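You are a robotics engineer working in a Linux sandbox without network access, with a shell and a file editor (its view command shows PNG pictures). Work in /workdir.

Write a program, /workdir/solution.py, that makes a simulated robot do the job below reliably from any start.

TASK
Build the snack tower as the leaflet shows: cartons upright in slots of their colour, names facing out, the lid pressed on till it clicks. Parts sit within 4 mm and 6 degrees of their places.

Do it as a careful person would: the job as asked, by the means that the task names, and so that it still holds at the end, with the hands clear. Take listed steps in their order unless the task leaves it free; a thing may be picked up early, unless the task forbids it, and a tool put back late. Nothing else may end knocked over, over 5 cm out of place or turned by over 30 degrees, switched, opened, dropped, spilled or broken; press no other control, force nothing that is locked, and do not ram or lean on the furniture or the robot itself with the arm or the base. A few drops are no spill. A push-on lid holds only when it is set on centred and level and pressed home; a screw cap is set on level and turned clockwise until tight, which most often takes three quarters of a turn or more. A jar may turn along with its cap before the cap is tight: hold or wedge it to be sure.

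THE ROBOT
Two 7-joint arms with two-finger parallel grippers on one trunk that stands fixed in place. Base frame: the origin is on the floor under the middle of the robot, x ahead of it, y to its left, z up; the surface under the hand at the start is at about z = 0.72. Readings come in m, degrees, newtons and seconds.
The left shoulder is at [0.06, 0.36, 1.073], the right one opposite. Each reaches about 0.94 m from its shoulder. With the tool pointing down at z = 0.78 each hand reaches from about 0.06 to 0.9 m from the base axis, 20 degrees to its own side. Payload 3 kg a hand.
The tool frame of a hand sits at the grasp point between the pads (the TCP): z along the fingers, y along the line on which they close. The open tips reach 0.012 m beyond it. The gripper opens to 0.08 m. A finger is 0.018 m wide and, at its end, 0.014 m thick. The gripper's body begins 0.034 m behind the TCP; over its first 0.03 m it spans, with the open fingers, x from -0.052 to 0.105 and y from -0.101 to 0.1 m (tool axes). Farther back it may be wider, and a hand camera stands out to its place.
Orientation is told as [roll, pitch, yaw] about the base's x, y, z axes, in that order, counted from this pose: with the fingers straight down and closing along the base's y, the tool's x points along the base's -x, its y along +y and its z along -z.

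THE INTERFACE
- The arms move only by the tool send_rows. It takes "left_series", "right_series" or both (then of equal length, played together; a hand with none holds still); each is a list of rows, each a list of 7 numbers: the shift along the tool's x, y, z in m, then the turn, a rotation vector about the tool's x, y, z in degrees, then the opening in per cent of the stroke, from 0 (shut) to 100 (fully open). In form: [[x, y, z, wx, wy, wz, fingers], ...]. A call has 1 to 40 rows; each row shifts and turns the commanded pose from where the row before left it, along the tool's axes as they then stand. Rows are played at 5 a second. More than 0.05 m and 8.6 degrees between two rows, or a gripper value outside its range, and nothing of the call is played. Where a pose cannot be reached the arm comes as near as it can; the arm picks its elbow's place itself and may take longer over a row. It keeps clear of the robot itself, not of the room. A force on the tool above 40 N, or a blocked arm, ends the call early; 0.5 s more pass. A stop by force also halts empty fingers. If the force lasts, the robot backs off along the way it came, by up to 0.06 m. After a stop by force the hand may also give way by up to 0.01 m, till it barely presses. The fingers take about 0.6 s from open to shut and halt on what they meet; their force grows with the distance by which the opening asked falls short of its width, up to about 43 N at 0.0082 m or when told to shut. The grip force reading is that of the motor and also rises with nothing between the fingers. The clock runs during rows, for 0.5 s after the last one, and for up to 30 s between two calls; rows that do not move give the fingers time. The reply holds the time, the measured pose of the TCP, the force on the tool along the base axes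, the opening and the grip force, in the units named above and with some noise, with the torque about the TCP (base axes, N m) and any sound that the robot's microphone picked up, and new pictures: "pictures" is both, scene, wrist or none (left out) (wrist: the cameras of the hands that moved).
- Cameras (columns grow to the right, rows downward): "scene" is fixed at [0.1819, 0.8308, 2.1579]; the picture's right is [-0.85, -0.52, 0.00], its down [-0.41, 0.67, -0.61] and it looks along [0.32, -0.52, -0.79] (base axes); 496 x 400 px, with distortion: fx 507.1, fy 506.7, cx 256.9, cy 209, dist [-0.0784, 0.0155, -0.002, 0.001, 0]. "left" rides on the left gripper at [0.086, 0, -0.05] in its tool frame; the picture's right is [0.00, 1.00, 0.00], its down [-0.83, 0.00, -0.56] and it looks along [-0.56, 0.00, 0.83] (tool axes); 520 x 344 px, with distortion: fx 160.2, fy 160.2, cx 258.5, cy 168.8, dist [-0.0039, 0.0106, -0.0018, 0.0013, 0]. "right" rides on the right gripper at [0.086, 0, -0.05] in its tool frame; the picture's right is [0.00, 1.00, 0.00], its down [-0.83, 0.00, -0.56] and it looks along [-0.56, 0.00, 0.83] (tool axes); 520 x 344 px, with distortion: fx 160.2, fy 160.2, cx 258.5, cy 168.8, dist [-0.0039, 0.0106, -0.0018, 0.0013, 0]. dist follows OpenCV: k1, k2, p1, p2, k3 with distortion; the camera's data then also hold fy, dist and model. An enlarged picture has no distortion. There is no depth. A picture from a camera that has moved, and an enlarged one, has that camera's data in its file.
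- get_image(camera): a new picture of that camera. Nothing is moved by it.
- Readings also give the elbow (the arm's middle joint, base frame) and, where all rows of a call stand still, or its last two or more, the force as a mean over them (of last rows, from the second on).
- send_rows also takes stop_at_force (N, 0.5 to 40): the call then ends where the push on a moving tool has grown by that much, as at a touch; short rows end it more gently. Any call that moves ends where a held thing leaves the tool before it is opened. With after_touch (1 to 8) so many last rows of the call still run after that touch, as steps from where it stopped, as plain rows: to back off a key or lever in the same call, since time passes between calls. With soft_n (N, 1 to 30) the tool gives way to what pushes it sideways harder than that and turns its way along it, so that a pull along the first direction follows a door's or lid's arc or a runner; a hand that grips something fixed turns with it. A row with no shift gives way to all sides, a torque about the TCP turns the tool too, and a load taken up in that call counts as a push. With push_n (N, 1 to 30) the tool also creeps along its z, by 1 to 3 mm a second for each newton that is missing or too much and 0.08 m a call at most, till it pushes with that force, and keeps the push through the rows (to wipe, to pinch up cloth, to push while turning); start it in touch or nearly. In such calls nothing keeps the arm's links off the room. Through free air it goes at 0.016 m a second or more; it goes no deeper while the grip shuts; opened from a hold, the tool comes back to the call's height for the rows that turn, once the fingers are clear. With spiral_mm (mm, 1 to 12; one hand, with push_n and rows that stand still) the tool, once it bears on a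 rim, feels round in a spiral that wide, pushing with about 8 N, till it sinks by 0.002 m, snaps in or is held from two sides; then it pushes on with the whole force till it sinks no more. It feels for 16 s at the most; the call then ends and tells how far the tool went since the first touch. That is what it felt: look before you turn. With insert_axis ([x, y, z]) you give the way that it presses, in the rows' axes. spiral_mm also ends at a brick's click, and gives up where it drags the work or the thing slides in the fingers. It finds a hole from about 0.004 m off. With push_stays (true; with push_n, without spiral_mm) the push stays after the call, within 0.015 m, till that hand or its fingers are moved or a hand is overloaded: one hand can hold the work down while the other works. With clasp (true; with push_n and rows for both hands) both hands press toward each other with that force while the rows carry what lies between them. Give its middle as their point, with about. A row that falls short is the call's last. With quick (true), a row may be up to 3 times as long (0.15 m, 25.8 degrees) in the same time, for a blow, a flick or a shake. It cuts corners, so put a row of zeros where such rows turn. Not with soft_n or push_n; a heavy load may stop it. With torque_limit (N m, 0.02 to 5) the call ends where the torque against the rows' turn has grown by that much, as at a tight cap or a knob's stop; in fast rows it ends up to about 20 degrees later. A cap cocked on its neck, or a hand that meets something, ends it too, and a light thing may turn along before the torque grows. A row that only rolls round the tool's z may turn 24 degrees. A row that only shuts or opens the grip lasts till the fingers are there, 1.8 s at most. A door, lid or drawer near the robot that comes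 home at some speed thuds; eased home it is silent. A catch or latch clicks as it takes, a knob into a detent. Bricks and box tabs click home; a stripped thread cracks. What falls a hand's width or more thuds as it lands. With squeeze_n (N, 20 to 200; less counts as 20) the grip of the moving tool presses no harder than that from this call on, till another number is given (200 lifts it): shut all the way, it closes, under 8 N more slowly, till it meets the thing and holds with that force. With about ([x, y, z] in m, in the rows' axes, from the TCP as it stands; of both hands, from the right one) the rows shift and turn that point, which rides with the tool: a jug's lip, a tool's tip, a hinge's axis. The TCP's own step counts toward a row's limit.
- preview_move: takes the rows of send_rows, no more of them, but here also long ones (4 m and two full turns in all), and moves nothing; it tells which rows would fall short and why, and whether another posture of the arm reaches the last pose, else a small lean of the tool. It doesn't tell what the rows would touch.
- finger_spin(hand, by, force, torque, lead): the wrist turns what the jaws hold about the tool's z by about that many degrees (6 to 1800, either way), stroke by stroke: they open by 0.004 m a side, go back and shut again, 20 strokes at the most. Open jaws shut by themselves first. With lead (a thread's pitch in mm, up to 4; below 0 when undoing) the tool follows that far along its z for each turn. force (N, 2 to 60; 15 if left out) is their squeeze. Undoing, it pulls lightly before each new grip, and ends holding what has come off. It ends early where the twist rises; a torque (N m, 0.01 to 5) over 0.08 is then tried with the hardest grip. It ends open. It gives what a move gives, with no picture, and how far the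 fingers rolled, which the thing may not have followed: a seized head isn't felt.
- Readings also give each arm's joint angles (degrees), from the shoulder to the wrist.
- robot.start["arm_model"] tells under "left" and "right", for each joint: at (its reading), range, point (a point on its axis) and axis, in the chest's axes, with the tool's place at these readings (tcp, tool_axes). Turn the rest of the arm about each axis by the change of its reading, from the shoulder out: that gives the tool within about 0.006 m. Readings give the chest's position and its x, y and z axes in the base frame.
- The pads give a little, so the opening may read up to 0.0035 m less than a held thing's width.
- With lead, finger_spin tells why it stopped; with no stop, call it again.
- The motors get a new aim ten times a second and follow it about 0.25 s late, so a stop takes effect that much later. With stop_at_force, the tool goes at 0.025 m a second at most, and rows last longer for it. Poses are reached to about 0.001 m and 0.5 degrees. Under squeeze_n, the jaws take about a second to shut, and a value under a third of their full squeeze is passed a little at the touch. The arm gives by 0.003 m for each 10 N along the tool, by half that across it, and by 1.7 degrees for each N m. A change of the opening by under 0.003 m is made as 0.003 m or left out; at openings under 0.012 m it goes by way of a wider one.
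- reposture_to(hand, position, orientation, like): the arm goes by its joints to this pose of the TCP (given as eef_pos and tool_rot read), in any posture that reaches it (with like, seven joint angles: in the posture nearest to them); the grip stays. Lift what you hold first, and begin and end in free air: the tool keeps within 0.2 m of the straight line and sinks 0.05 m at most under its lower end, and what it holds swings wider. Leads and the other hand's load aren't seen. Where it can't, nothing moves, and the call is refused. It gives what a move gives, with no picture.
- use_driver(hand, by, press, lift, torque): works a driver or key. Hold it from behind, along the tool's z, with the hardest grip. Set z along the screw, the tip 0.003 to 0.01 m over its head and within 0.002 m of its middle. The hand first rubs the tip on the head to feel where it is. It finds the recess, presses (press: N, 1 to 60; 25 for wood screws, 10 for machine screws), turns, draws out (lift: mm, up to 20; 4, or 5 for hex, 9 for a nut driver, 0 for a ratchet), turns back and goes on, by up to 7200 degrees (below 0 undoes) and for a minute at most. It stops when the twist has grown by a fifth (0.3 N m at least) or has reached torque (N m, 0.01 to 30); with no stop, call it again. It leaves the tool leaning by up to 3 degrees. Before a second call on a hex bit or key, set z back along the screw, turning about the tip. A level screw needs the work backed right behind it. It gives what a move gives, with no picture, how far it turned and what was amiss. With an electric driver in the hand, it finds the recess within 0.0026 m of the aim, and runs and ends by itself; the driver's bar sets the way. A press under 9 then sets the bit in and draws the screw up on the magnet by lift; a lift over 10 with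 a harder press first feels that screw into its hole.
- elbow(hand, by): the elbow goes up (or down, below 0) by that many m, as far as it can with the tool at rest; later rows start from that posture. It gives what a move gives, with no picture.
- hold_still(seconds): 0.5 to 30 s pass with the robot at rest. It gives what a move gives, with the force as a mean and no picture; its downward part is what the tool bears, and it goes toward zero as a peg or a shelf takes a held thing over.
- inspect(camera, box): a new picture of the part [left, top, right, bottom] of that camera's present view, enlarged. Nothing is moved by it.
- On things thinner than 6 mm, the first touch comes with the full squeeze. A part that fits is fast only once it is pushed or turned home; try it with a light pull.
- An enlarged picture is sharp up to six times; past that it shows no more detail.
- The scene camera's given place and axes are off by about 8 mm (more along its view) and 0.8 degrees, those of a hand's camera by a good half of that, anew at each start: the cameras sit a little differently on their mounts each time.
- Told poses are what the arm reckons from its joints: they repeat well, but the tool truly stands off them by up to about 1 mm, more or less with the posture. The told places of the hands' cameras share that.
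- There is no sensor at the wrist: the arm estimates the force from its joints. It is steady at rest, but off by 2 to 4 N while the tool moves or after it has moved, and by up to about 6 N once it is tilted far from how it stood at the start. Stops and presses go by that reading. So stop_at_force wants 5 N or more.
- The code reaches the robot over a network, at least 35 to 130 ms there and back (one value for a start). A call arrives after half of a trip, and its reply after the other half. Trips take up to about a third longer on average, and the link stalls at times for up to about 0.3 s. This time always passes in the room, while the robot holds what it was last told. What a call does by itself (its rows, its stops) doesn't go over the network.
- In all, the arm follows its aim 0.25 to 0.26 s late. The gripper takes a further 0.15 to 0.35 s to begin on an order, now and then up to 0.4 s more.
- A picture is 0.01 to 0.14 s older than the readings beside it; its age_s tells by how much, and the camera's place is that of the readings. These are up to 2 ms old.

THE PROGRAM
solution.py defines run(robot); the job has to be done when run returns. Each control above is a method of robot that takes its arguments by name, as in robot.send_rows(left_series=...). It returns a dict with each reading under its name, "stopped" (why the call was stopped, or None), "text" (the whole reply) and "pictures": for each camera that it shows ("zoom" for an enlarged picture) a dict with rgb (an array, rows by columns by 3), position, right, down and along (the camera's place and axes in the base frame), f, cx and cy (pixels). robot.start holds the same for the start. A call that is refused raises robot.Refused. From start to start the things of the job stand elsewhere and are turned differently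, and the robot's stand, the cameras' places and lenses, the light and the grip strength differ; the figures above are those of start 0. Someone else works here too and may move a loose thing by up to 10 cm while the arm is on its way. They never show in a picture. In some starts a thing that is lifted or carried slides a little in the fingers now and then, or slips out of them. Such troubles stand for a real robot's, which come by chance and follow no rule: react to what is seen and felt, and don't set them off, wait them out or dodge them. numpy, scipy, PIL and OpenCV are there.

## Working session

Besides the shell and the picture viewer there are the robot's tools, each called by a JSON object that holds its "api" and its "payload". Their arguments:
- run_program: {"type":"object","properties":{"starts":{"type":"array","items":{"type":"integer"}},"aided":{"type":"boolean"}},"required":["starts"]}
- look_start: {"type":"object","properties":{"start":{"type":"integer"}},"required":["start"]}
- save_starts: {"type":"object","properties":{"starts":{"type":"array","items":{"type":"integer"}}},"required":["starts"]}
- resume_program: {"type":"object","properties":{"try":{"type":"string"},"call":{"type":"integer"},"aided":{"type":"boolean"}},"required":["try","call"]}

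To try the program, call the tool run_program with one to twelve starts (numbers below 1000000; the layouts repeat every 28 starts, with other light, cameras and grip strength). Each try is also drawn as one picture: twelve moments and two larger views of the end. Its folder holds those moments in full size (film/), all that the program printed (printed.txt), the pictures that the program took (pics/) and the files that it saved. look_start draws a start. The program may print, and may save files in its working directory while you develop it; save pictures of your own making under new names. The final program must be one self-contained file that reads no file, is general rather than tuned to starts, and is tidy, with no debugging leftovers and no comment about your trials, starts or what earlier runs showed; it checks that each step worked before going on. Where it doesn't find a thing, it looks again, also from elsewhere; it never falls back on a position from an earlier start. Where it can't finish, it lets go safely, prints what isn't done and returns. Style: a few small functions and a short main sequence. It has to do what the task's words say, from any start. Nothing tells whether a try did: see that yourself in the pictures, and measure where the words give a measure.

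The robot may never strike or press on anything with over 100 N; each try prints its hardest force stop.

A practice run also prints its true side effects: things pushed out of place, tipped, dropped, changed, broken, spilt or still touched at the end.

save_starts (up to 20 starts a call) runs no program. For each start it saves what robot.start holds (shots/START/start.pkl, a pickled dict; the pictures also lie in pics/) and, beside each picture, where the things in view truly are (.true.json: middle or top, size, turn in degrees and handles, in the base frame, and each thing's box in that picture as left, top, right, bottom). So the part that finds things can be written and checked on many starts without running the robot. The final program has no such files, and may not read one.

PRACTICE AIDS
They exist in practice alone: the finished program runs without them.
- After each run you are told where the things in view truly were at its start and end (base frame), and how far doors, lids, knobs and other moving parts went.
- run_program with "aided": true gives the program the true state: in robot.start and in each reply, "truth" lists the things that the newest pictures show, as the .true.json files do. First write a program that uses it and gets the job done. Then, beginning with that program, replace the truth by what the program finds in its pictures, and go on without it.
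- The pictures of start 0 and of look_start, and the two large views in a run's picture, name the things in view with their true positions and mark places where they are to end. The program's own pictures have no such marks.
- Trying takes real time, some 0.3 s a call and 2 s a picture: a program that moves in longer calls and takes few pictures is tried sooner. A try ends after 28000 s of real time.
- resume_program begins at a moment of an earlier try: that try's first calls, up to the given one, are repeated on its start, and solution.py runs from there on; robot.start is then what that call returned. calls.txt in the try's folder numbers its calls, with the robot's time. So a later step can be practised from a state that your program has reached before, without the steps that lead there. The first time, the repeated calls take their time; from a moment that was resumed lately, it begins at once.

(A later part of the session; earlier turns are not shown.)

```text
truly, at the start (base frame, m): large round tier middle [0.696, -0.02, 0.731], turned -90.0 degrees; yellow wafer carton middle [0.531, 0.182, 0.764], turned -41.0 degrees; green cracker carton middle [0.47, 0.0, 0.764], turned 50.0 degrees; yellow wafer carton middle [0.778, 0.108, 0.764], turned -11.0 degrees; green cracker carton middle [0.737, 0.217, 0.764], turned -141.0 degrees; yellow wafer carton middle [0.494, 0.071, 0.764], turned 127.0 degrees; green cracker carton middle [0.555, -0.014, 0.764], turned -36.0 degrees; gold square column middle [0.667, 0.22, 0.771], turned 81.0 degrees; small round tier middle [0.699, -0.27, 0.762], turned -101.0 degrees; purple sweet carton middle [0.606, 0.11, 0.755], turned -43.0 degrees; purple sweet carton middle [0.746, -0.162, 0.755], turned 155.0 degrees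; purple sweet carton middle [0.517, -0.263, 0.755], turned 8.0 degrees; purple sweet carton middle [0.519, -0.38, 0.755], turned 22.0 degrees; pink thank-you topper middle [0.576, -0.296, 0.78], turned -90.0 degrees; round lid with gold knob middle [0.519, -0.135, 0.738], turned 2.0 degrees; banknote on a skewer middle [0.552, -0.45, 0.849], turned -90.0 degrees
truly, at the end (base frame, m): large round tier middle [0.696, -0.02, 0.731], turned -90.0 degrees; yellow wafer carton middle [0.531, 0.182, 0.764], turned -41.0 degrees; green cracker carton middle [0.47, 0.0, 0.764], turned 50.0 degrees; yellow wafer carton middle [0.778, 0.108, 0.764], turned -11.0 degrees; green cracker carton middle [0.737, 0.217, 0.764], turned -141.0 degrees; yellow wafer carton middle [0.494, 0.071, 0.764], turned 127.0 degrees; green cracker carton middle [0.555, -0.014, 0.764], turned -36.0 degrees; gold square column middle [0.667, 0.22, 0.771], turned 81.0 degrees; small round tier middle [0.699, -0.27, 0.762], turned -101.0 degrees; purple sweet carton middle [0.606, 0.11, 0.755], turned -43.0 degrees; purple sweet carton middle [0.746, -0.162, 0.755], turned 155.0 degrees; purple sweet carton middle [0.517, -0.263, 0.755], turned 8.0 degrees; purple sweet carton middle [0.519, -0.38, 0.755], turned 22.0 degrees; pink thank-you topper middle [0.576, -0.296, 0.78], turned -90.0 degrees; round lid with gold knob middle [0.519, -0.135, 0.738], turned 2.0 degrees; banknote on a skewer middle [0.492, -0.495, 0.849], turned -90.0 degrees
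left True [0.0006 0.1   ] [7.6, -11.7, 2.2, 136.7, 0.5, 54.9, 9.5]
left True [0.001 0.1  ] [17.8, 13.9, 12.3, 105.4, -3.4, 61.1, 31.3]
left True [0.0002 0.1414] [4.7, 42.4, 27.8, 64.8, -18.7, 76.9, -119.7]
left True [0.0005 0.2236] [-14.0, 42.3, 29.5, 65.6, -19.8, 77.0, -166.6]
left True 0.0 [0.0007 0.1414] [14.6, 45.8, 25.8, 75.3, -20.6, 63.4, -97.3]
left True 0.0 [0.0004 0.2236] [24.7, 52.8, 11.8, 59.3, -9.9, 69.1, -24.5]
left True 0.0 [0.0006 0.3162] [29.4, 49.8, -1.1, 63.5, 1.1, 66.4, 48.2]
right True [0.0005 0.    ] [5.0, -11.8, 4.7, 136.6, 1.1, 55.1, 8.9]
right True [0.0008 0.1   ] [15.5, 14.0, 14.7, 105.4, -4.1, 61.2, 31.8]
right True [0.0007 0.3606] [3.8, 43.2, 29.7, 63.9, -20.2, 77.9, -119.2]
right True [0.0005 0.1732] [-15.2, 42.5, 31.5, 65.9, -21.4, 77.0, -165.9]
right True 0.0 [0.0008 0.1733] [9.0, 42.0, 27.8, 82.7, -21.2, 60.5, -98.7]
right True 0.0 [0.0002 0.1414] [20.2, 47.2, 13.3, 69.5, -10.8, 64.6, -26.1]
right True 0.0 [0.0007 0.2828] [26.3, 44.9, -0.4, 72.2, 0.4, 62.6, 45.8]

start 6: the program ran to its end; ended at 63 s after 31 calls; force stops 0; side effects: none; picture: runs/009_start6/film.png
truly, at the start (base frame, m): large round tier middle [0.776, -0.003, 0.731], turned 90.0 degrees; yellow wafer carton middle [0.571, -0.143, 0.764], turned -21.0 degrees; green cracker carton middle [0.54, -0.218, 0.764], turned -86.0 degrees; yellow wafer carton middle [0.624, 0.007, 0.764], turned -142.0 degrees; green cracker carton middle [0.589, 0.16, 0.764], turned 72.0 degrees; yellow wafer carton middle [0.801, 0.171, 0.764], turned -26.0 degrees; green cracker carton middle [0.776, -0.154, 0.764], turned -157.0 degrees; gold square column middle [0.604, -0.062, 0.771], turned -96.0 degrees; small round tier middle [0.909, -0.419,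 0.762], turned -165.0 degrees; purple sweet carton middle [0.715, -0.438, 0.755], turned 39.0 degrees; purple sweet carton middle [0.684, -0.158, 0.755], turned 106.0 degrees; purple sweet carton middle [0.623, -0.483, 0.755], turned 1.0 degrees; purple sweet carton middle [0.803, -0.247, 0.755], turned -133.0 degrees; pink thank-you topper middle [0.676, -0.395, 0.78], turned -90.0 degrees; round lid with gold knob middle [0.639, -0.265, 0.738], turned -102.0 degrees; banknote on a skewer middle [0.652, -0.55, 0.849], turned -90.0 degrees
truly, at the end (base frame, m): large round tier middle [0.776, -0.003, 0.731], turned 90.0 degrees; yellow wafer carton middle [0.571, -0.143, 0.764], turned -21.0 degrees; green cracker carton middle [0.54, -0.218, 0.764], turned -86.0 degrees; yellow wafer carton middle [0.624, 0.007, 0.764], turned -142.0 degrees; green cracker carton middle [0.589, 0.16, 0.764], turned 72.0 degrees; yellow wafer carton middle [0.801, 0.171, 0.764], turned -26.0 degrees; green cracker carton middle [0.776, -0.154, 0.764], turned -157.0 degrees; gold square column middle [0.604, -0.062, 0.771], turned -96.0 degrees; small round tier middle [0.909, -0.419, 0.762], turned -165.0 degrees; purple sweet carton middle [0.715, -0.438, 0.755], turned 39.0 degrees; purple sweet carton middle [0.684, -0.158, 0.755], turned 106.0 degrees; purple sweet carton middle [0.623, -0.483, 0.755], turned 1.0 degrees; purple sweet carton middle [0.803, -0.247, 0.755], turned -133.0 degrees; pink thank-you topper middle [0.676, -0.395, 0.78], turned -90.0 degrees; round lid with gold knob middle [0.639, -0.265, 0.738], turned -102.0 degrees; banknote on a skewer middle [0.592, -0.595, 0.849], turned -90.0 degrees
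left True [0.0009 0.    ] [11.6, -11.7, -1.6, 136.6, -0.4, 55.0, 10.3]
left True [0.0011 0.    ] [21.3, 13.7, 8.5, 105.4, -2.3, 61.1, 30.7]
left True [0.0003 0.1733] [6.6, 41.7, 24.6, 65.0, -16.7, 76.6, -120.4]
left True [3.000e-04 4.123e-01] [-12.2, 41.5, 26.5, 65.9, -17.6, 76.3, -167.1]
left True 0.0 [0.0007 0.1414] [18.2, 56.9, 21.0, 53.7, -18.4, 72.1, -104.0]
left True 0.04 [0.001  0.2449] [23.3, 54.4, 9.2, 55.8, -7.9, 70.5, -28.8]
left True 0.03 [0.0004 0.245 ] [27.1, 56.0, -3.0, 52.6, 2.7, 71.7, 44.5]
right True [0.0005 0.1   ] [2.3, -11.8, 7.3, 136.6, 1.9, 55.1, 8.3]
right True [0.0005 0.1732] [13.1, 13.9, 17.3, 105.6, -4.6, 61.1, 32.0]
right True [0.0008 0.2236] [2.4, 43.3, 31.7, 64.6, -21.7, 77.7, -118.3]
right True [0.0009 0.245 ] [-16.2, 43.3, 33.4, 65.1, -22.6, 77.8, -165.4]
right True 0.0 [0.0008 0.3743] [13.4, 57.4, 29.0, 55.5, -25.3, 72.5, -102.1]
right True 0.03 [0.0004 0.1733] [19.6, 57.5, 16.6, 51.6, -14.8, 72.6, -26.9]
right True 0.03 [0.0008 0.1732] [22.7, 54.8, 4.4, 54.7, -3.7, 70.6, 46.4]

start 7: the program ran to its end; ended at 65 s after 31 calls; force stops 0; side effects: none; picture: runs/009_start7/film.png
truly, at the start (base frame, m): large round tier middle [0.696, -0.07, 0.731], turned -90.0 degrees; yellow wafer carton middle [0.654, 0.176, 0.764], turned 108.0 degrees; green cracker carton middle [0.606, 0.17, 0.764], turned -89.0 degrees; yellow wafer carton middle [0.517, 0.083, 0.764], turned -135.0 degrees; green cracker carton middle [0.605, 0.061, 0.764], turned 164.0 degrees; yellow wafer carton middle [0.759, 0.167, 0.764], turned -33.0 degrees; green cracker carton middle [0.743, 0.067, 0.764], turned 30.0 degrees; gold square column middle [0.514, -0.001, 0.771], turned -21.0 degrees; small round tier middle [0.76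, -0.4, 0.762], turned 95.0 degrees; purple sweet carton middle [0.466, -0.104, 0.755], turned -10.0 degrees; purple sweet carton middle [0.549, -0.095, 0.755], turned -7.0 degrees; purple sweet carton middle [0.475, -0.162, 0.755], turned 105.0 degrees; purple sweet carton middle [0.479, -0.359, 0.755], turned -90.0 degrees; pink thank-you topper middle [0.576, -0.345, 0.78], turned -90.0 degrees; round lid with gold knob middle [0.574, -0.226, 0.738], turned -91.0 degrees; banknote on a skewer middle [0.552, -0.5, 0.849], turned -90.0 degrees
truly, at the end (base frame, m): large round tier middle [0.696, -0.07, 0.731], turned -90.0 degrees; yellow wafer carton middle [0.654, 0.176, 0.764], turned 108.0 degrees; green cracker carton middle [0.606, 0.17, 0.764], turned -89.0 degrees; yellow wafer carton middle [0.517, 0.083, 0.764], turned -135.0 degrees; green cracker carton middle [0.605, 0.061, 0.764], turned 164.0 degrees; yellow wafer carton middle [0.759, 0.167, 0.764], turned -33.0 degrees; green cracker carton middle [0.743, 0.067, 0.764], turned 30.0 degrees; gold square column middle [0.514, -0.001, 0.771], turned -21.0 degrees; small round tier middle [0.76, -0.4, 0.762], turned 95.0 degrees; purple sweet carton middle [0.466, -0.104, 0.755], turned -10.0 degrees; purple sweet carton middle [0.549, -0.095, 0.755], turned -7.0 degrees; purple sweet carton middle [0.475, -0.162, 0.755], turned 105.0 degrees; purple sweet carton middle [0.479, -0.359, 0.755], turned -90.0 degrees; pink thank-you topper middle [0.576, -0.345, 0.78], turned -90.0 degrees; round lid with gold knob middle [0.574, -0.226, 0.738], turned -91.0 degrees; banknote on a skewer middle [0.492, -0.545, 0.849], turned -90.0 degrees
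left True [0.0009 0.1414] [7.8, -11.7, 2.1, 136.8, 0.6, 54.8, 9.5]
left True [0.0006 0.1   ] [17.9, 13.8, 12.1, 105.5, -3.3, 61.0, 31.3]
left True [0.0008 0.2449] [5.0, 42.5, 27.6, 64.5, -18.8, 77.3, -119.7]
left True [0.0005 0.    ] [-13.9, 42.2, 29.4, 65.7, -19.8, 76.8, -166.6]
left True 0.0 [0.0009 0.245 ] [20.8, 52.5, 25.0, 63.0, -20.9, 68.5, -95.3]
left True 0.02 [0.0006 0.2449] [28.1, 55.1, 12.0, 55.1, -10.3, 70.6, -21.3]
left True 0.01 [0.0009 0.4472] [32.0, 54.6, -0.3, 55.1, 0.5, 70.0, 51.8]
right True [0.0009 0.    ] [2.5, -11.9, 7.2, 136.7, 1.8, 55.1, 8.6]
right True [0.0009 0.    ] [13.2, 14.0, 17.2, 105.7, -4.7, 61.0, 32.2]
right True [0.0006 0.2236] [2.5, 43.3, 31.7, 64.6, -21.8, 77.8, -118.3]
right True [0.0005 0.2   ] [-16.3, 43.0, 33.5, 65.8, -22.7, 77.3, -165.1]
right True 0.0 [0.0004 0.2828] [0.7, 38.4, 31.9, 90.4, -22.7, 57.6, -100.9]
right True 0.0 [0.0008 0.1   ] [13.3, 42.3, 16.6, 78.6, -12.7, 60.9, -27.9]
right True 0.0 [0.0003 0.1414] [20.8, 40.5, 2.3, 79.9, -1.7, 59.7, 43.6]

start 8: the program ran to its end; ended at 64 s after 31 calls; force stops 0; side effects: none; picture: runs/009_start8/film.png
truly, at the start (base frame, m): large round tier middle [0.798, -0.102, 0.731], turned -92.0 degrees; yellow wafer carton middle [0.568, -0.304, 0.764], turned 129.0 degrees; green cracker carton middle [0.589, -0.115, 0.764], turned -40.0 degrees; yellow wafer carton middle [0.578, 0.049, 0.764], turned 115.0 degrees; green cracker carton middle [0.66, 0.049, 0.764], turned -32.0 degrees; yellow wafer carton middle [0.718, 0.168, 0.764], turned -51.0 degrees; green cracker carton middle [0.853, 0.119, 0.764], turned 106.0 degrees; gold square column middle [0.768, 0.043, 0.771], turned -136.0 degrees; small round tier middle [0.826, -0.373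, 0.762], turned -90.0 degrees; purple sweet carton middle [0.578, 0.117, 0.755], turned -101.0 degrees; purple sweet carton middle [0.584, -0.38, 0.755], turned 116.0 degrees; purple sweet carton middle [0.695, -0.505, 0.755], turned -18.0 degrees; purple sweet carton middle [0.721, -0.391, 0.755], turned -161.0 degrees; pink thank-you topper middle [0.676, -0.395, 0.78], turned -90.0 degrees; round lid with gold knob middle [0.686, -0.286, 0.738], turned -99.0 degrees; banknote on a skewer middle [0.652, -0.55, 0.849], turned -90.0 degrees
truly, at the end (base frame, m): large round tier middle [0.798, -0.102, 0.731], turned -92.0 degrees; yellow wafer carton middle [0.568, -0.304, 0.764], turned 129.0 degrees; green cracker carton middle [0.589, -0.115, 0.764], turned -40.0 degrees; yellow wafer carton middle [0.578, 0.049, 0.764], turned 115.0 degrees; green cracker carton middle [0.66, 0.049, 0.764], turned -32.0 degrees; yellow wafer carton middle [0.718, 0.168, 0.764], turned -51.0 degrees; green cracker carton middle [0.853, 0.119, 0.764], turned 106.0 degrees; gold square column middle [0.768, 0.043, 0.771], turned -136.0 degrees; small round tier middle [0.826, -0.373, 0.762], turned -90.0 degrees; purple sweet carton middle [0.578, 0.117, 0.755], turned -101.0 degrees; purple sweet carton middle [0.584, -0.38, 0.755], turned 116.0 degrees; purple sweet carton middle [0.695, -0.505, 0.755], turned -18.0 degrees; purple sweet carton middle [0.721, -0.391, 0.755], turned -161.0 degrees; pink thank-you topper middle [0.676, -0.395, 0.78], turned -90.0 degrees; round lid with gold knob middle [0.686, -0.286, 0.738], turned -99.0 degrees; banknote on a skewer middle [0.592, -0.595, 0.849], turned -90.0 degrees
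left True [0.0006 0.1   ] [5.9, -11.8, 3.9, 136.6, 1.0, 55.1, 9.2]
left True [0.0008 0.1414] [16.3, 14.0, 13.9, 105.3, -3.8, 61.2, 31.6]
left True [0.0007 0.2236] [3.9, 42.8, 29.2, 64.6, -19.8, 77.3, -119.5]
left True [0.0005 0.1733] [-14.9, 42.2, 30.9, 66.2, -20.9, 76.7, -166.0]
left True 0.09 [0.0009 0.1414] [20.3, 56.4, 25.0, 56.0, -21.6, 71.7, -98.1]
left True 0.12 [0.0003 0.2236] [26.0, 56.2, 12.8, 53.2, -11.1, 71.7, -23.1]
left True 0.11 [0.0002 0.2   ] [29.7, 56.4, 0.7, 52.0, -0.5, 71.5, 50.2]
right True [0.0004 0.    ] [3.7, -11.7, 6.0, 136.6, 1.5, 55.1, 8.6]
right True [0.0009 0.1   ] [14.3, 13.9, 16.0, 105.6, -4.4, 61.1, 31.9]
right True [2.000e-04 2.236e-01] [3.0, 43.2, 30.8, 64.5, -21.0, 77.6, -118.9]
right True [0.0007 0.374 ] [-16.0, 42.7, 32.6, 66.1, -21.8, 77.0, -165.4]
right True 0.0 [0.0008 0.2236] [6.6, 54.7, 25.1, 59.3, -21.4, 70.2, -110.8]
right True 0.03 [0.0001 0.1   ] [13.7, 55.3, 12.5, 54.8, -10.9, 70.8, -35.6]
right True 0.03 [0.001  0.1414] [16.0, 54.7, 3.1, 55.0, -2.8, 70.3, 38.7]

start 9: the program ran to its end; ended at 66 s after 31 calls; force stops 0; side effects: none; picture: runs/009_start9/film.png
truly, at the start (base frame, m): large round tier middle [0.796, 0.03, 0.731], turned -90.0 degrees; yellow wafer carton middle [0.529, 0.101, 0.764], turned 72.0 degrees; green cracker carton middle [0.596, 0.173, 0.764], turned 112.0 degrees; yellow wafer carton middle [0.613, -0.036, 0.764], turned 168.0 degrees; green cracker carton middle [0.716, 0.242, 0.764], turned 154.0 degrees; yellow wafer carton middle [0.854, 0.182, 0.764], turned 132.0 degrees; green cracker carton middle [0.78, 0.307, 0.764], turned -165.0 degrees; gold square column middle [0.658, 0.037, 0.771], turned 4.0 degrees; small round tier middle [0.824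, -0.242, 0.762], turned -8.0 degrees; purple sweet carton middle [0.585, 0.069, 0.755], turned 69.0 degrees; purple sweet carton middle [0.585, -0.234, 0.755], turned -30.0 degrees; purple sweet carton middle [0.546, -0.074, 0.755], turned 94.0 degrees; purple sweet carton middle [0.634, -0.319, 0.755], turned 118.0 degrees; pink thank-you topper middle [0.676, -0.245, 0.78], turned -90.0 degrees; round lid with gold knob middle [0.661, -0.13, 0.738], turned -83.0 degrees; banknote on a skewer middle [0.652, -0.4, 0.849], turned -90.0 degrees
truly, at the end (base frame, m): large round tier middle [0.796, 0.03, 0.731], turned -90.0 degrees; yellow wafer carton middle [0.529, 0.101, 0.764], turned 72.0 degrees; green cracker carton middle [0.596, 0.173, 0.764], turned 112.0 degrees; yellow wafer carton middle [0.613, -0.036, 0.764], turned 168.0 degrees; green cracker carton middle [0.716, 0.242, 0.764], turned 154.0 degrees; yellow wafer carton middle [0.854, 0.182, 0.764], turned 132.0 degrees; green cracker carton middle [0.78, 0.307, 0.764], turned -165.0 degrees; gold square column middle [0.658, 0.037, 0.771], turned 4.0 degrees; small round tier middle [0.824, -0.242, 0.762], turned -8.0 degrees; purple sweet carton middle [0.585, 0.069, 0.755], turned 69.0 degrees; purple sweet carton middle [0.585, -0.234, 0.755], turned -30.0 degrees; purple sweet carton middle [0.546, -0.074, 0.755], turned 94.0 degrees; purple sweet carton middle [0.634, -0.319, 0.755], turned 118.0 degrees; pink thank-you topper middle [0.676, -0.245, 0.78], turned -90.0 degrees; round lid with gold knob middle [0.661, -0.13, 0.738], turned -83.0 degrees; banknote on a skewer middle [0.592, -0.445, 0.849], turned -90.0 degrees
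left True [0.0005 0.    ] [4.6, -11.7, 5.2, 136.5, 1.3, 55.2, 8.9]
left True [0.0003 0.1414] [15.1, 14.0, 15.2, 105.4, -4.2, 61.3, 31.8]
left True [3.000e-04 3.162e-01] [3.6, 43.1, 30.1, 64.2, -20.7, 77.8, -119.0]
left True [0.0002 0.1414] [-15.4, 42.7, 31.9, 65.7, -21.5, 77.1, -165.9]
left True 0.02 [0.0003 0.1   ] [12.7, 56.9, 24.7, 54.9, -21.5, 72.0, -106.2]
left True 0.06 [0.0009 0.2236] [16.7, 54.4, 15.3, 57.0, -13.4, 70.1, -29.5]
left True 0.05 [0.0005 0.1414] [21.0, 56.1, 2.7, 52.5, -2.4, 71.4, 43.2]
right True [0.0008 0.1   ] [7.0, -11.7, 2.8, 136.5, 0.7, 55.3, 9.2]
right True [0.0008 0.1   ] [17.1, 13.7, 12.9, 105.5, -3.4, 61.2, 31.3]
right True [0.0004 0.2828] [4.6, 42.5, 28.1, 64.5, -19.1, 77.4, -119.3]
right True [0.0006 0.2236] [-14.3, 42.3, 30.0, 65.6, -20.1, 76.9, -166.6]
right True 0.05 [0.0008 0.1   ] [16.8, 56.2, 23.8, 55.7, -20.6, 71.7, -102.6]
right True 0.08 [0.0012 0.3001] [22.6, 56.5, 11.8, 52.4, -10.1, 71.9, -27.7]
right True 0.08 [0.0006 0.2236] [26.3, 54.0, -0.5, 56.2, 0.5, 69.7, 46.0]

start 10: the program ran to its end; ended at 66 s after 31 calls; force stops 0; side effects: none; picture: runs/009_start10/film.png
truly, at the start (base frame, m): large round tier middle [0.752, -0.079, 0.731], turned -9.0 degrees; yellow wafer carton middle [0.587, 0.007, 0.764], turned 144.0 degrees; green cracker carton middle [0.722, 0.179, 0.764], turned -90.0 degrees; yellow wafer carton middle [0.791, 0.112, 0.764], turned -163.0 degrees; green cracker carton middle [0.516, -0.212, 0.764], turned -112.0 degrees; yellow wafer carton middle [0.58, 0.139, 0.764], turned -52.0 degrees; green cracker carton middle [0.529, -0.124, 0.764], turned 140.0 degrees; gold square column middle [0.52, -0.018, 0.771], turned 146.0 degrees; small round tier middle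 [0.773, -0.368, 0.762], turned -16.0 degrees; purple sweet carton middle [0.603, -0.145, 0.755], turned -1.0 degrees; purple sweet carton middle [0.598, -0.087, 0.755], turned 157.0 degrees; purple sweet carton middle [0.507, -0.292, 0.755], turned -131.0 degrees; purple sweet carton middle [0.533, -0.395, 0.755], turned -10.0 degrees; pink thank-you topper middle [0.626, -0.395, 0.78], turned -90.0 degrees; round lid with gold knob middle [0.622, -0.263, 0.738], turned -89.0 degrees; banknote on a skewer middle [0.602, -0.55, 0.849], turned -90.0 degrees
truly, at the end (base frame, m): large round tier middle [0.752, -0.079, 0.731], turned -9.0 degrees; yellow wafer carton middle [0.587, 0.007, 0.764], turned 144.0 degrees; green cracker carton middle [0.722, 0.179, 0.764], turned -90.0 degrees; yellow wafer carton middle [0.791, 0.112, 0.764], turned -163.0 degrees; green cracker carton middle [0.516, -0.212, 0.764], turned -112.0 degrees; yellow wafer carton middle [0.58, 0.139, 0.764], turned -52.0 degrees; green cracker carton middle [0.529, -0.124, 0.764], turned 140.0 degrees; gold square column middle [0.52, -0.018, 0.771], turned 146.0 degrees; small round tier middle [0.773, -0.368, 0.762], turned -16.0 degrees; purple sweet carton middle [0.603, -0.145, 0.755], turned -1.0 degrees; purple sweet carton middle [0.598, -0.087, 0.755], turned 157.0 degrees; purple sweet carton middle [0.507, -0.292, 0.755], turned -131.0 degrees; purple sweet carton middle [0.533, -0.395, 0.755], turned -10.0 degrees; pink thank-you topper middle [0.626, -0.395, 0.78], turned -90.0 degrees; round lid with gold knob middle [0.622, -0.263, 0.738], turned -89.0 degrees; banknote on a skewer middle [0.542, -0.595, 0.849], turned -90.0 degrees
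left True [0.0002 0.1   ] [17.9, -11.7, -7.8, 136.5, -1.9, 55.1, 11.4]
left True [0.0004 0.    ] [26.8, 13.6, 2.5, 105.4, -0.7, 61.1, 29.5]
left True [0.0006 0.1732] [10.9, 40.6, 17.7, 65.1, -11.9, 76.0, -122.7]
left True [0.0003 0.1414] [-8.2, 40.1, 19.8, 66.5, -12.9, 75.3, -169.4]
left True 0.02 [0.0008 0.1   ] [25.3, 57.6, 16.8, 51.7, -14.8, 72.5, -101.0]
left True 0.06 [0.0008 0.374 ] [30.1, 55.0, 5.2, 54.5, -4.7, 70.8, -25.0]
left True 0.05 [0.0005 0.1732] [33.4, 55.6, -6.4, 53.5, 5.7, 71.2, 47.8]
right True [0.0004 0.    ] [3.0, -11.7, 6.6, 136.5, 1.6, 55.2, 8.6]
right True [0.0006 0.1414] [13.8, 14.1, 16.6, 105.4, -4.6, 61.2, 32.2]
right True [0.0007 0.3316] [2.6, 43.3, 31.4, 64.6, -21.2, 77.7, -118.5]
right True [0.0005 0.1733] [-16.1, 43.1, 33.1, 65.6, -22.3, 77.4, -165.4]
right True 0.0 [0.0002 0.2   ] [4.3, 46.6, 29.3, 75.3, -23.4, 64.2, -103.9]
right True 0.0 [0.0004 0.245 ] [15.4, 53.2, 15.0, 59.0, -12.7, 69.2, -31.2]
right True 0.0 [0.0005 0.2   ] [20.1, 51.7, 1.8, 60.4, -1.5, 68.0, 41.9]

start 11: the program ran to its end; ended at 63 s after 31 calls; force stops 0; side effects: none; picture: runs/009_start11/film.png
truly, at the start (base frame, m): large round tier middle [0.746, 0.03, 0.731], turned -90.0 degrees; yellow wafer carton middle [0.753, -0.155, 0.764], turned 77.0 degrees; green cracker carton middle [0.586, 0.187, 0.764], turned 48.0 degrees; yellow wafer carton middle [0.533, -0.036, 0.764], turned 156.0 degrees; green cracker carton middle [0.787, 0.171, 0.764], turned 100.0 degrees; yellow wafer carton middle [0.702, 0.172, 0.764], turned 123.0 degrees; green cracker carton middle [0.659, 0.273, 0.764], turned -109.0 degrees; gold square column middle [0.8, 0.281, 0.771], turned -95.0 degrees; small round tier middle [0.736, -0.265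, 0.762], turned -176.0 degrees; purple sweet carton middle [0.568, -0.277, 0.755], turned -53.0 degrees; purple sweet carton middle [0.547, 0.025, 0.755], turned 126.0 degrees; purple sweet carton middle [0.604, -0.038, 0.755], turned 81.0 degrees; purple sweet carton middle [0.577, 0.083, 0.755], turned 168.0 degrees; pink thank-you topper middle [0.626, -0.245, 0.78], turned -90.0 degrees; round lid with gold knob middle [0.649, -0.128, 0.738], turned -89.0 degrees; banknote on a skewer middle [0.602, -0.4, 0.849], turned -90.0 degrees
truly, at the end (base frame, m): large round tier middle [0.746, 0.03, 0.731], turned -90.0 degrees; yellow wafer carton middle [0.753, -0.155, 0.764], turned 77.0 degrees; green cracker carton middle [0.586, 0.187, 0.764], turned 48.0 degrees; yellow wafer carton middle [0.533, -0.036, 0.764], turned 156.0 degrees; green cracker carton middle [0.787, 0.171, 0.764], turned 100.0 degrees; yellow wafer carton middle [0.702, 0.172, 0.764], turned 123.0 degrees; green cracker carton middle [0.659, 0.273, 0.764], turned -109.0 degrees; gold square column middle [0.8, 0.281, 0.771], turned -95.0 degrees; small round tier middle [0.736, -0.265, 0.762], turned -176.0 degrees; purple sweet carton middle [0.568, -0.277, 0.755], turned -53.0 degrees; purple sweet carton middle [0.547, 0.025, 0.755], turned 126.0 degrees; purple sweet carton middle [0.604, -0.038, 0.755], turned 81.0 degrees; purple sweet carton middle [0.577, 0.083, 0.755], turned 168.0 degrees; pink thank-you topper middle [0.626, -0.245, 0.78], turned -90.0 degrees; round lid with gold knob middle [0.649, -0.128, 0.738], turned -89.0 degrees; banknote on a skewer middle [0.542, -0.445, 0.849], turned -90.0 degrees
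left True [0.0004 0.1   ] [8.1, -11.7, 1.8, 136.7, 0.4, 54.9, 9.6]
left True [0.0009 0.    ] [18.2, 13.8, 11.8, 105.5, -3.3, 61.0, 31.3]
left True [0.0008 0.1414] [5.0, 42.5, 27.4, 64.5, -18.5, 77.2, -119.7]
left True [0.0005 0.2828] [-13.9, 42.1, 29.3, 65.9, -19.5, 76.6, -166.5]
left True 0.0 [0.0004 0.    ] [12.0, 49.7, 24.1, 67.8, -19.8, 66.4, -103.7]
left True 0.01 [0.0009 0.374 ] [20.9, 56.0, 10.7, 53.4, -9.1, 71.4, -29.8]
left True 0.01 [0.0008 0.2828] [24.7, 53.7, -1.6, 56.7, 1.4, 69.5, 43.1]
right True [0.0007 0.    ] [6.4, -11.7, 3.3, 136.6, 0.8, 55.0, 9.1]
right True [0.0002 0.    ] [16.7, 13.8, 13.4, 105.5, -3.6, 61.1, 31.4]
right True [0.0004 0.1414] [4.1, 42.4, 28.7, 65.0, -19.4, 77.0, -119.4]
right True [0.0007 0.3316] [-14.8, 42.2, 30.5, 66.2, -20.3, 76.5, -166.2]
right True 0.0 [0.0005 0.1733] [19.4, 58.6, 23.8, 51.4, -21.2, 73.5, -101.3]
right True 0.04 [0.0006 0.2236] [23.8, 55.2, 12.2, 54.9, -10.7, 70.8, -25.4]
right True 0.03 [0.0007 0.2236] [27.7, 56.5, 0.0, 51.6, 0.0, 72.2, 47.7]

start 12: the program ran to its end; ended at 63 s after 31 calls; force stops 0; side effects: none; picture: runs/009_start12/film.png
truly, at the start (base frame, m): large round tier middle [0.732, 0.009, 0.731], turned -84.0 degrees; yellow wafer carton middle [0.514, 0.011, 0.764], turned 71.0 degrees; green cracker carton middle [0.56, 0.01, 0.764], turned 91.0 degrees; yellow wafer carton middle [0.494, -0.166, 0.764], turned 175.0 degrees; green cracker carton middle [0.78, 0.216, 0.764], turned 78.0 degrees; yellow wafer carton middle [0.549, 0.121, 0.764], turned 159.0 degrees; green cracker carton middle [0.663, 0.181, 0.764], turned 172.0 degrees; gold square column middle [0.763, 0.15, 0.771], turned -9.0 degrees; small round tier middle [0.782, -0.328,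 0.762], turned 102.0 degrees; purple sweet carton middle [0.524, -0.079, 0.755], turned 52.0 degrees; purple sweet carton middle [0.584, 0.213, 0.755], turned -81.0 degrees; purple sweet carton middle [0.785, -0.212, 0.755], turned 39.0 degrees; purple sweet carton middle [0.522, -0.234, 0.755], turned -160.0 degrees; pink thank-you topper middle [0.626, -0.296, 0.78], turned -90.0 degrees; round lid with gold knob middle [0.62, -0.168, 0.738], turned -83.0 degrees; banknote on a skewer middle [0.602, -0.45, 0.849], turned -90.0 degrees
truly, at the end (base frame, m): large round tier middle [0.732, 0.009, 0.731], turned -84.0 degrees; yellow wafer carton middle [0.514, 0.011, 0.764], turned 71.0 degrees; green cracker carton middle [0.56, 0.01, 0.764], turned 91.0 degrees; yellow wafer carton middle [0.494, -0.166, 0.764], turned 175.0 degrees; green cracker carton middle [0.78, 0.216, 0.764], turned 78.0 degrees; yellow wafer carton middle [0.549, 0.121, 0.764], turned 159.0 degrees; green cracker carton middle [0.663, 0.181, 0.764], turned 172.0 degrees; gold square column middle [0.763, 0.15, 0.771], turned -9.0 degrees; small round tier middle [0.782, -0.328, 0.762], turned 102.0 degrees; purple sweet carton middle [0.524, -0.079, 0.755], turned 52.0 degrees; purple sweet carton middle [0.584, 0.213, 0.755], turned -81.0 degrees; purple sweet carton middle [0.785, -0.212, 0.755], turned 39.0 degrees; purple sweet carton middle [0.522, -0.234, 0.755], turned -160.0 degrees; pink thank-you topper middle [0.626, -0.296, 0.78], turned -90.0 degrees; round lid with gold knob middle [0.62, -0.168, 0.738], turned -83.0 degrees; banknote on a skewer middle [0.542, -0.495, 0.849], turned -90.0 degrees
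left True [0.0007 0.1733] [11.0, -11.6, -1.0, 136.5, -0.3, 55.2, 10.1]
left True [0.0006 0.2828] [20.7, 13.7, 9.1, 105.4, -2.7, 61.2, 30.7]
left True [0.0005 0.2236] [6.3, 41.8, 25.2, 64.9, -16.7, 76.8, -120.5]
left True [0.0006 0.2449] [-12.4, 41.5, 26.9, 66.0, -18.2, 76.4, -167.3]
left True 0.0 [0.0009 0.1732] [14.5, 48.8, 22.6, 69.1, -18.7, 65.7, -102.3]
left True 0.01 [0.0008 0.2828] [23.2, 54.7, 9.4, 55.5, -7.9, 70.4, -28.9]
left True 0.0 [0.0005 0.2   ] [27.2, 56.3, -3.1, 52.0, 2.5, 71.9, 44.8]
right True [0.0009 0.1   ] [5.4, -11.7, 4.4, 136.4, 1.1, 55.3, 9.0]
right True [0.0004 0.1   ] [15.8, 14.0, 14.4, 105.3, -3.9, 61.3, 31.6]
right True [0.0002 0.1733] [3.7, 42.8, 29.6, 64.7, -20.0, 77.2, -119.1]
right True [0.0006 0.3606] [-15.0, 42.7, 31.3, 65.5, -21.0, 77.2, -165.8]
right True 0.0 [0.001  0.2828] [15.0, 51.9, 25.6, 64.4, -21.7, 68.2, -100.1]
right True 0.02 [0.0006 0.2828] [22.7, 54.9, 12.7, 55.7, -10.8, 70.6, -26.5]
right True 0.01 [0.0003 0.2236] [26.7, 55.6, 0.2, 53.3, 0.0, 71.3, 46.8]

start 13: the program ran to its end; ended at 62 s after 31 calls; force stops 0; side effects: none; picture: runs/009_start13/film.png
truly, at the start (base frame, m): large round tier middle [0.737, -0.011, 0.731], turned -89.0 degrees; yellow wafer carton middle [0.728, 0.243, 0.764], turned -16.0 degrees; green cracker carton middle [0.514, -0.036, 0.764], turned 140.0 degrees; yellow wafer carton middle [0.513, 0.167, 0.764], turned -37.0 degrees; green cracker carton middle [0.856, 0.143, 0.764], turned -13.0 degrees; yellow wafer carton middle [0.679, 0.113, 0.764], turned -178.0 degrees; green cracker carton middle [0.587, 0.176, 0.764], turned 105.0 degrees; gold square column middle [0.734, 0.177, 0.771], turned 158.0 degrees; small round tier middle [0.804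, -0.326, 0.762], turned -89.0 degrees; purple sweet carton middle [0.652, -0.176, 0.755], turned 172.0 degrees; purple sweet carton middle [0.588, 0.018, 0.755], turned 174.0 degrees; purple sweet carton middle [0.658, -0.253, 0.755], turned 89.0 degrees; purple sweet carton middle [0.712, -0.244, 0.755], turned 100.0 degrees; pink thank-you topper middle [0.626, -0.295, 0.78], turned -90.0 degrees; round lid with gold knob middle [0.556, -0.141, 0.738], turned -93.0 degrees; banknote on a skewer middle [0.602, -0.45, 0.849], turned -90.0 degrees
truly, at the end (base frame, m): large round tier middle [0.737, -0.011, 0.731], turned -89.0 degrees; yellow wafer carton middle [0.728, 0.243, 0.764], turned -16.0 degrees; green cracker carton middle [0.514, -0.036, 0.764], turned 140.0 degrees; yellow wafer carton middle [0.513, 0.167, 0.764], turned -37.0 degrees; green cracker carton middle [0.856, 0.143, 0.764], turned -13.0 degrees; yellow wafer carton middle [0.679, 0.113, 0.764], turned -178.0 degrees; green cracker carton middle [0.587, 0.176, 0.764], turned 105.0 degrees; gold square column middle [0.734, 0.177, 0.771], turned 158.0 degrees; small round tier middle [0.804, -0.326, 0.762], turned -89.0 degrees; purple sweet carton middle [0.652, -0.176, 0.755], turned 172.0 degrees; purple sweet carton middle [0.588, 0.018, 0.755], turned 174.0 degrees; purple sweet carton middle [0.658, -0.253, 0.755], turned 89.0 degrees; purple sweet carton middle [0.712, -0.244, 0.755], turned 100.0 degrees; pink thank-you topper middle [0.626, -0.295, 0.78], turned -90.0 degrees; round lid with gold knob middle [0.556, -0.141, 0.738], turned -93.0 degrees; banknote on a skewer middle [0.542, -0.495, 0.849], turned -90.0 degrees
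left True [2.000e-04 2.236e-01] [5.1, -11.7, 4.6, 136.6, 1.2, 55.1, 9.1]
left True [0.001 0.1  ] [15.5, 13.8, 14.7, 105.5, -3.9, 61.2, 31.9]
left True [0.0005 0.2   ] [3.6, 42.8, 29.8, 64.7, -20.2, 77.3, -119.2]
left True [0.0003 0.2999] [-15.3, 42.5, 31.5, 66.0, -21.1, 76.8, -165.8]
left True 0.0 [0.0004 0.1732] [15.3, 53.1, 25.5, 62.2, -21.7, 68.9, -100.4]
left True 0.02 [0.0007 0.2236] [23.0, 56.2, 12.6, 53.2, -11.2, 71.4, -26.4]
left True 0.02 [2.000e-04 3.316e-01] [26.5, 53.6, 0.4, 56.9, -0.1, 69.4, 46.7]
right True [0.0003 0.1   ] [5.0, -11.7, 4.7, 136.6, 1.2, 55.1, 8.9]
right True [0.0007 0.1733] [15.4, 14.0, 14.7, 105.4, -4.1, 61.2, 31.6]
right True [0.0009 0.2828] [3.6, 42.9, 29.7, 64.6, -20.3, 77.4, -118.8]
right True [0.0009 0.2236] [-15.1, 42.8, 31.5, 65.4, -21.2, 77.2, -165.8]
right True 0.0 [0.0011 0.1732] [12.3, 50.1, 26.0, 67.9, -21.4, 66.6, -101.6]
right True 0.01 [0.0006 0.2   ] [21.6, 56.3, 12.5, 53.0, -10.8, 71.8, -28.0]
right True 0.01 [0.0005 0.2828] [25.2, 53.8, 0.2, 56.3, 0.0, 69.9, 45.1]
```

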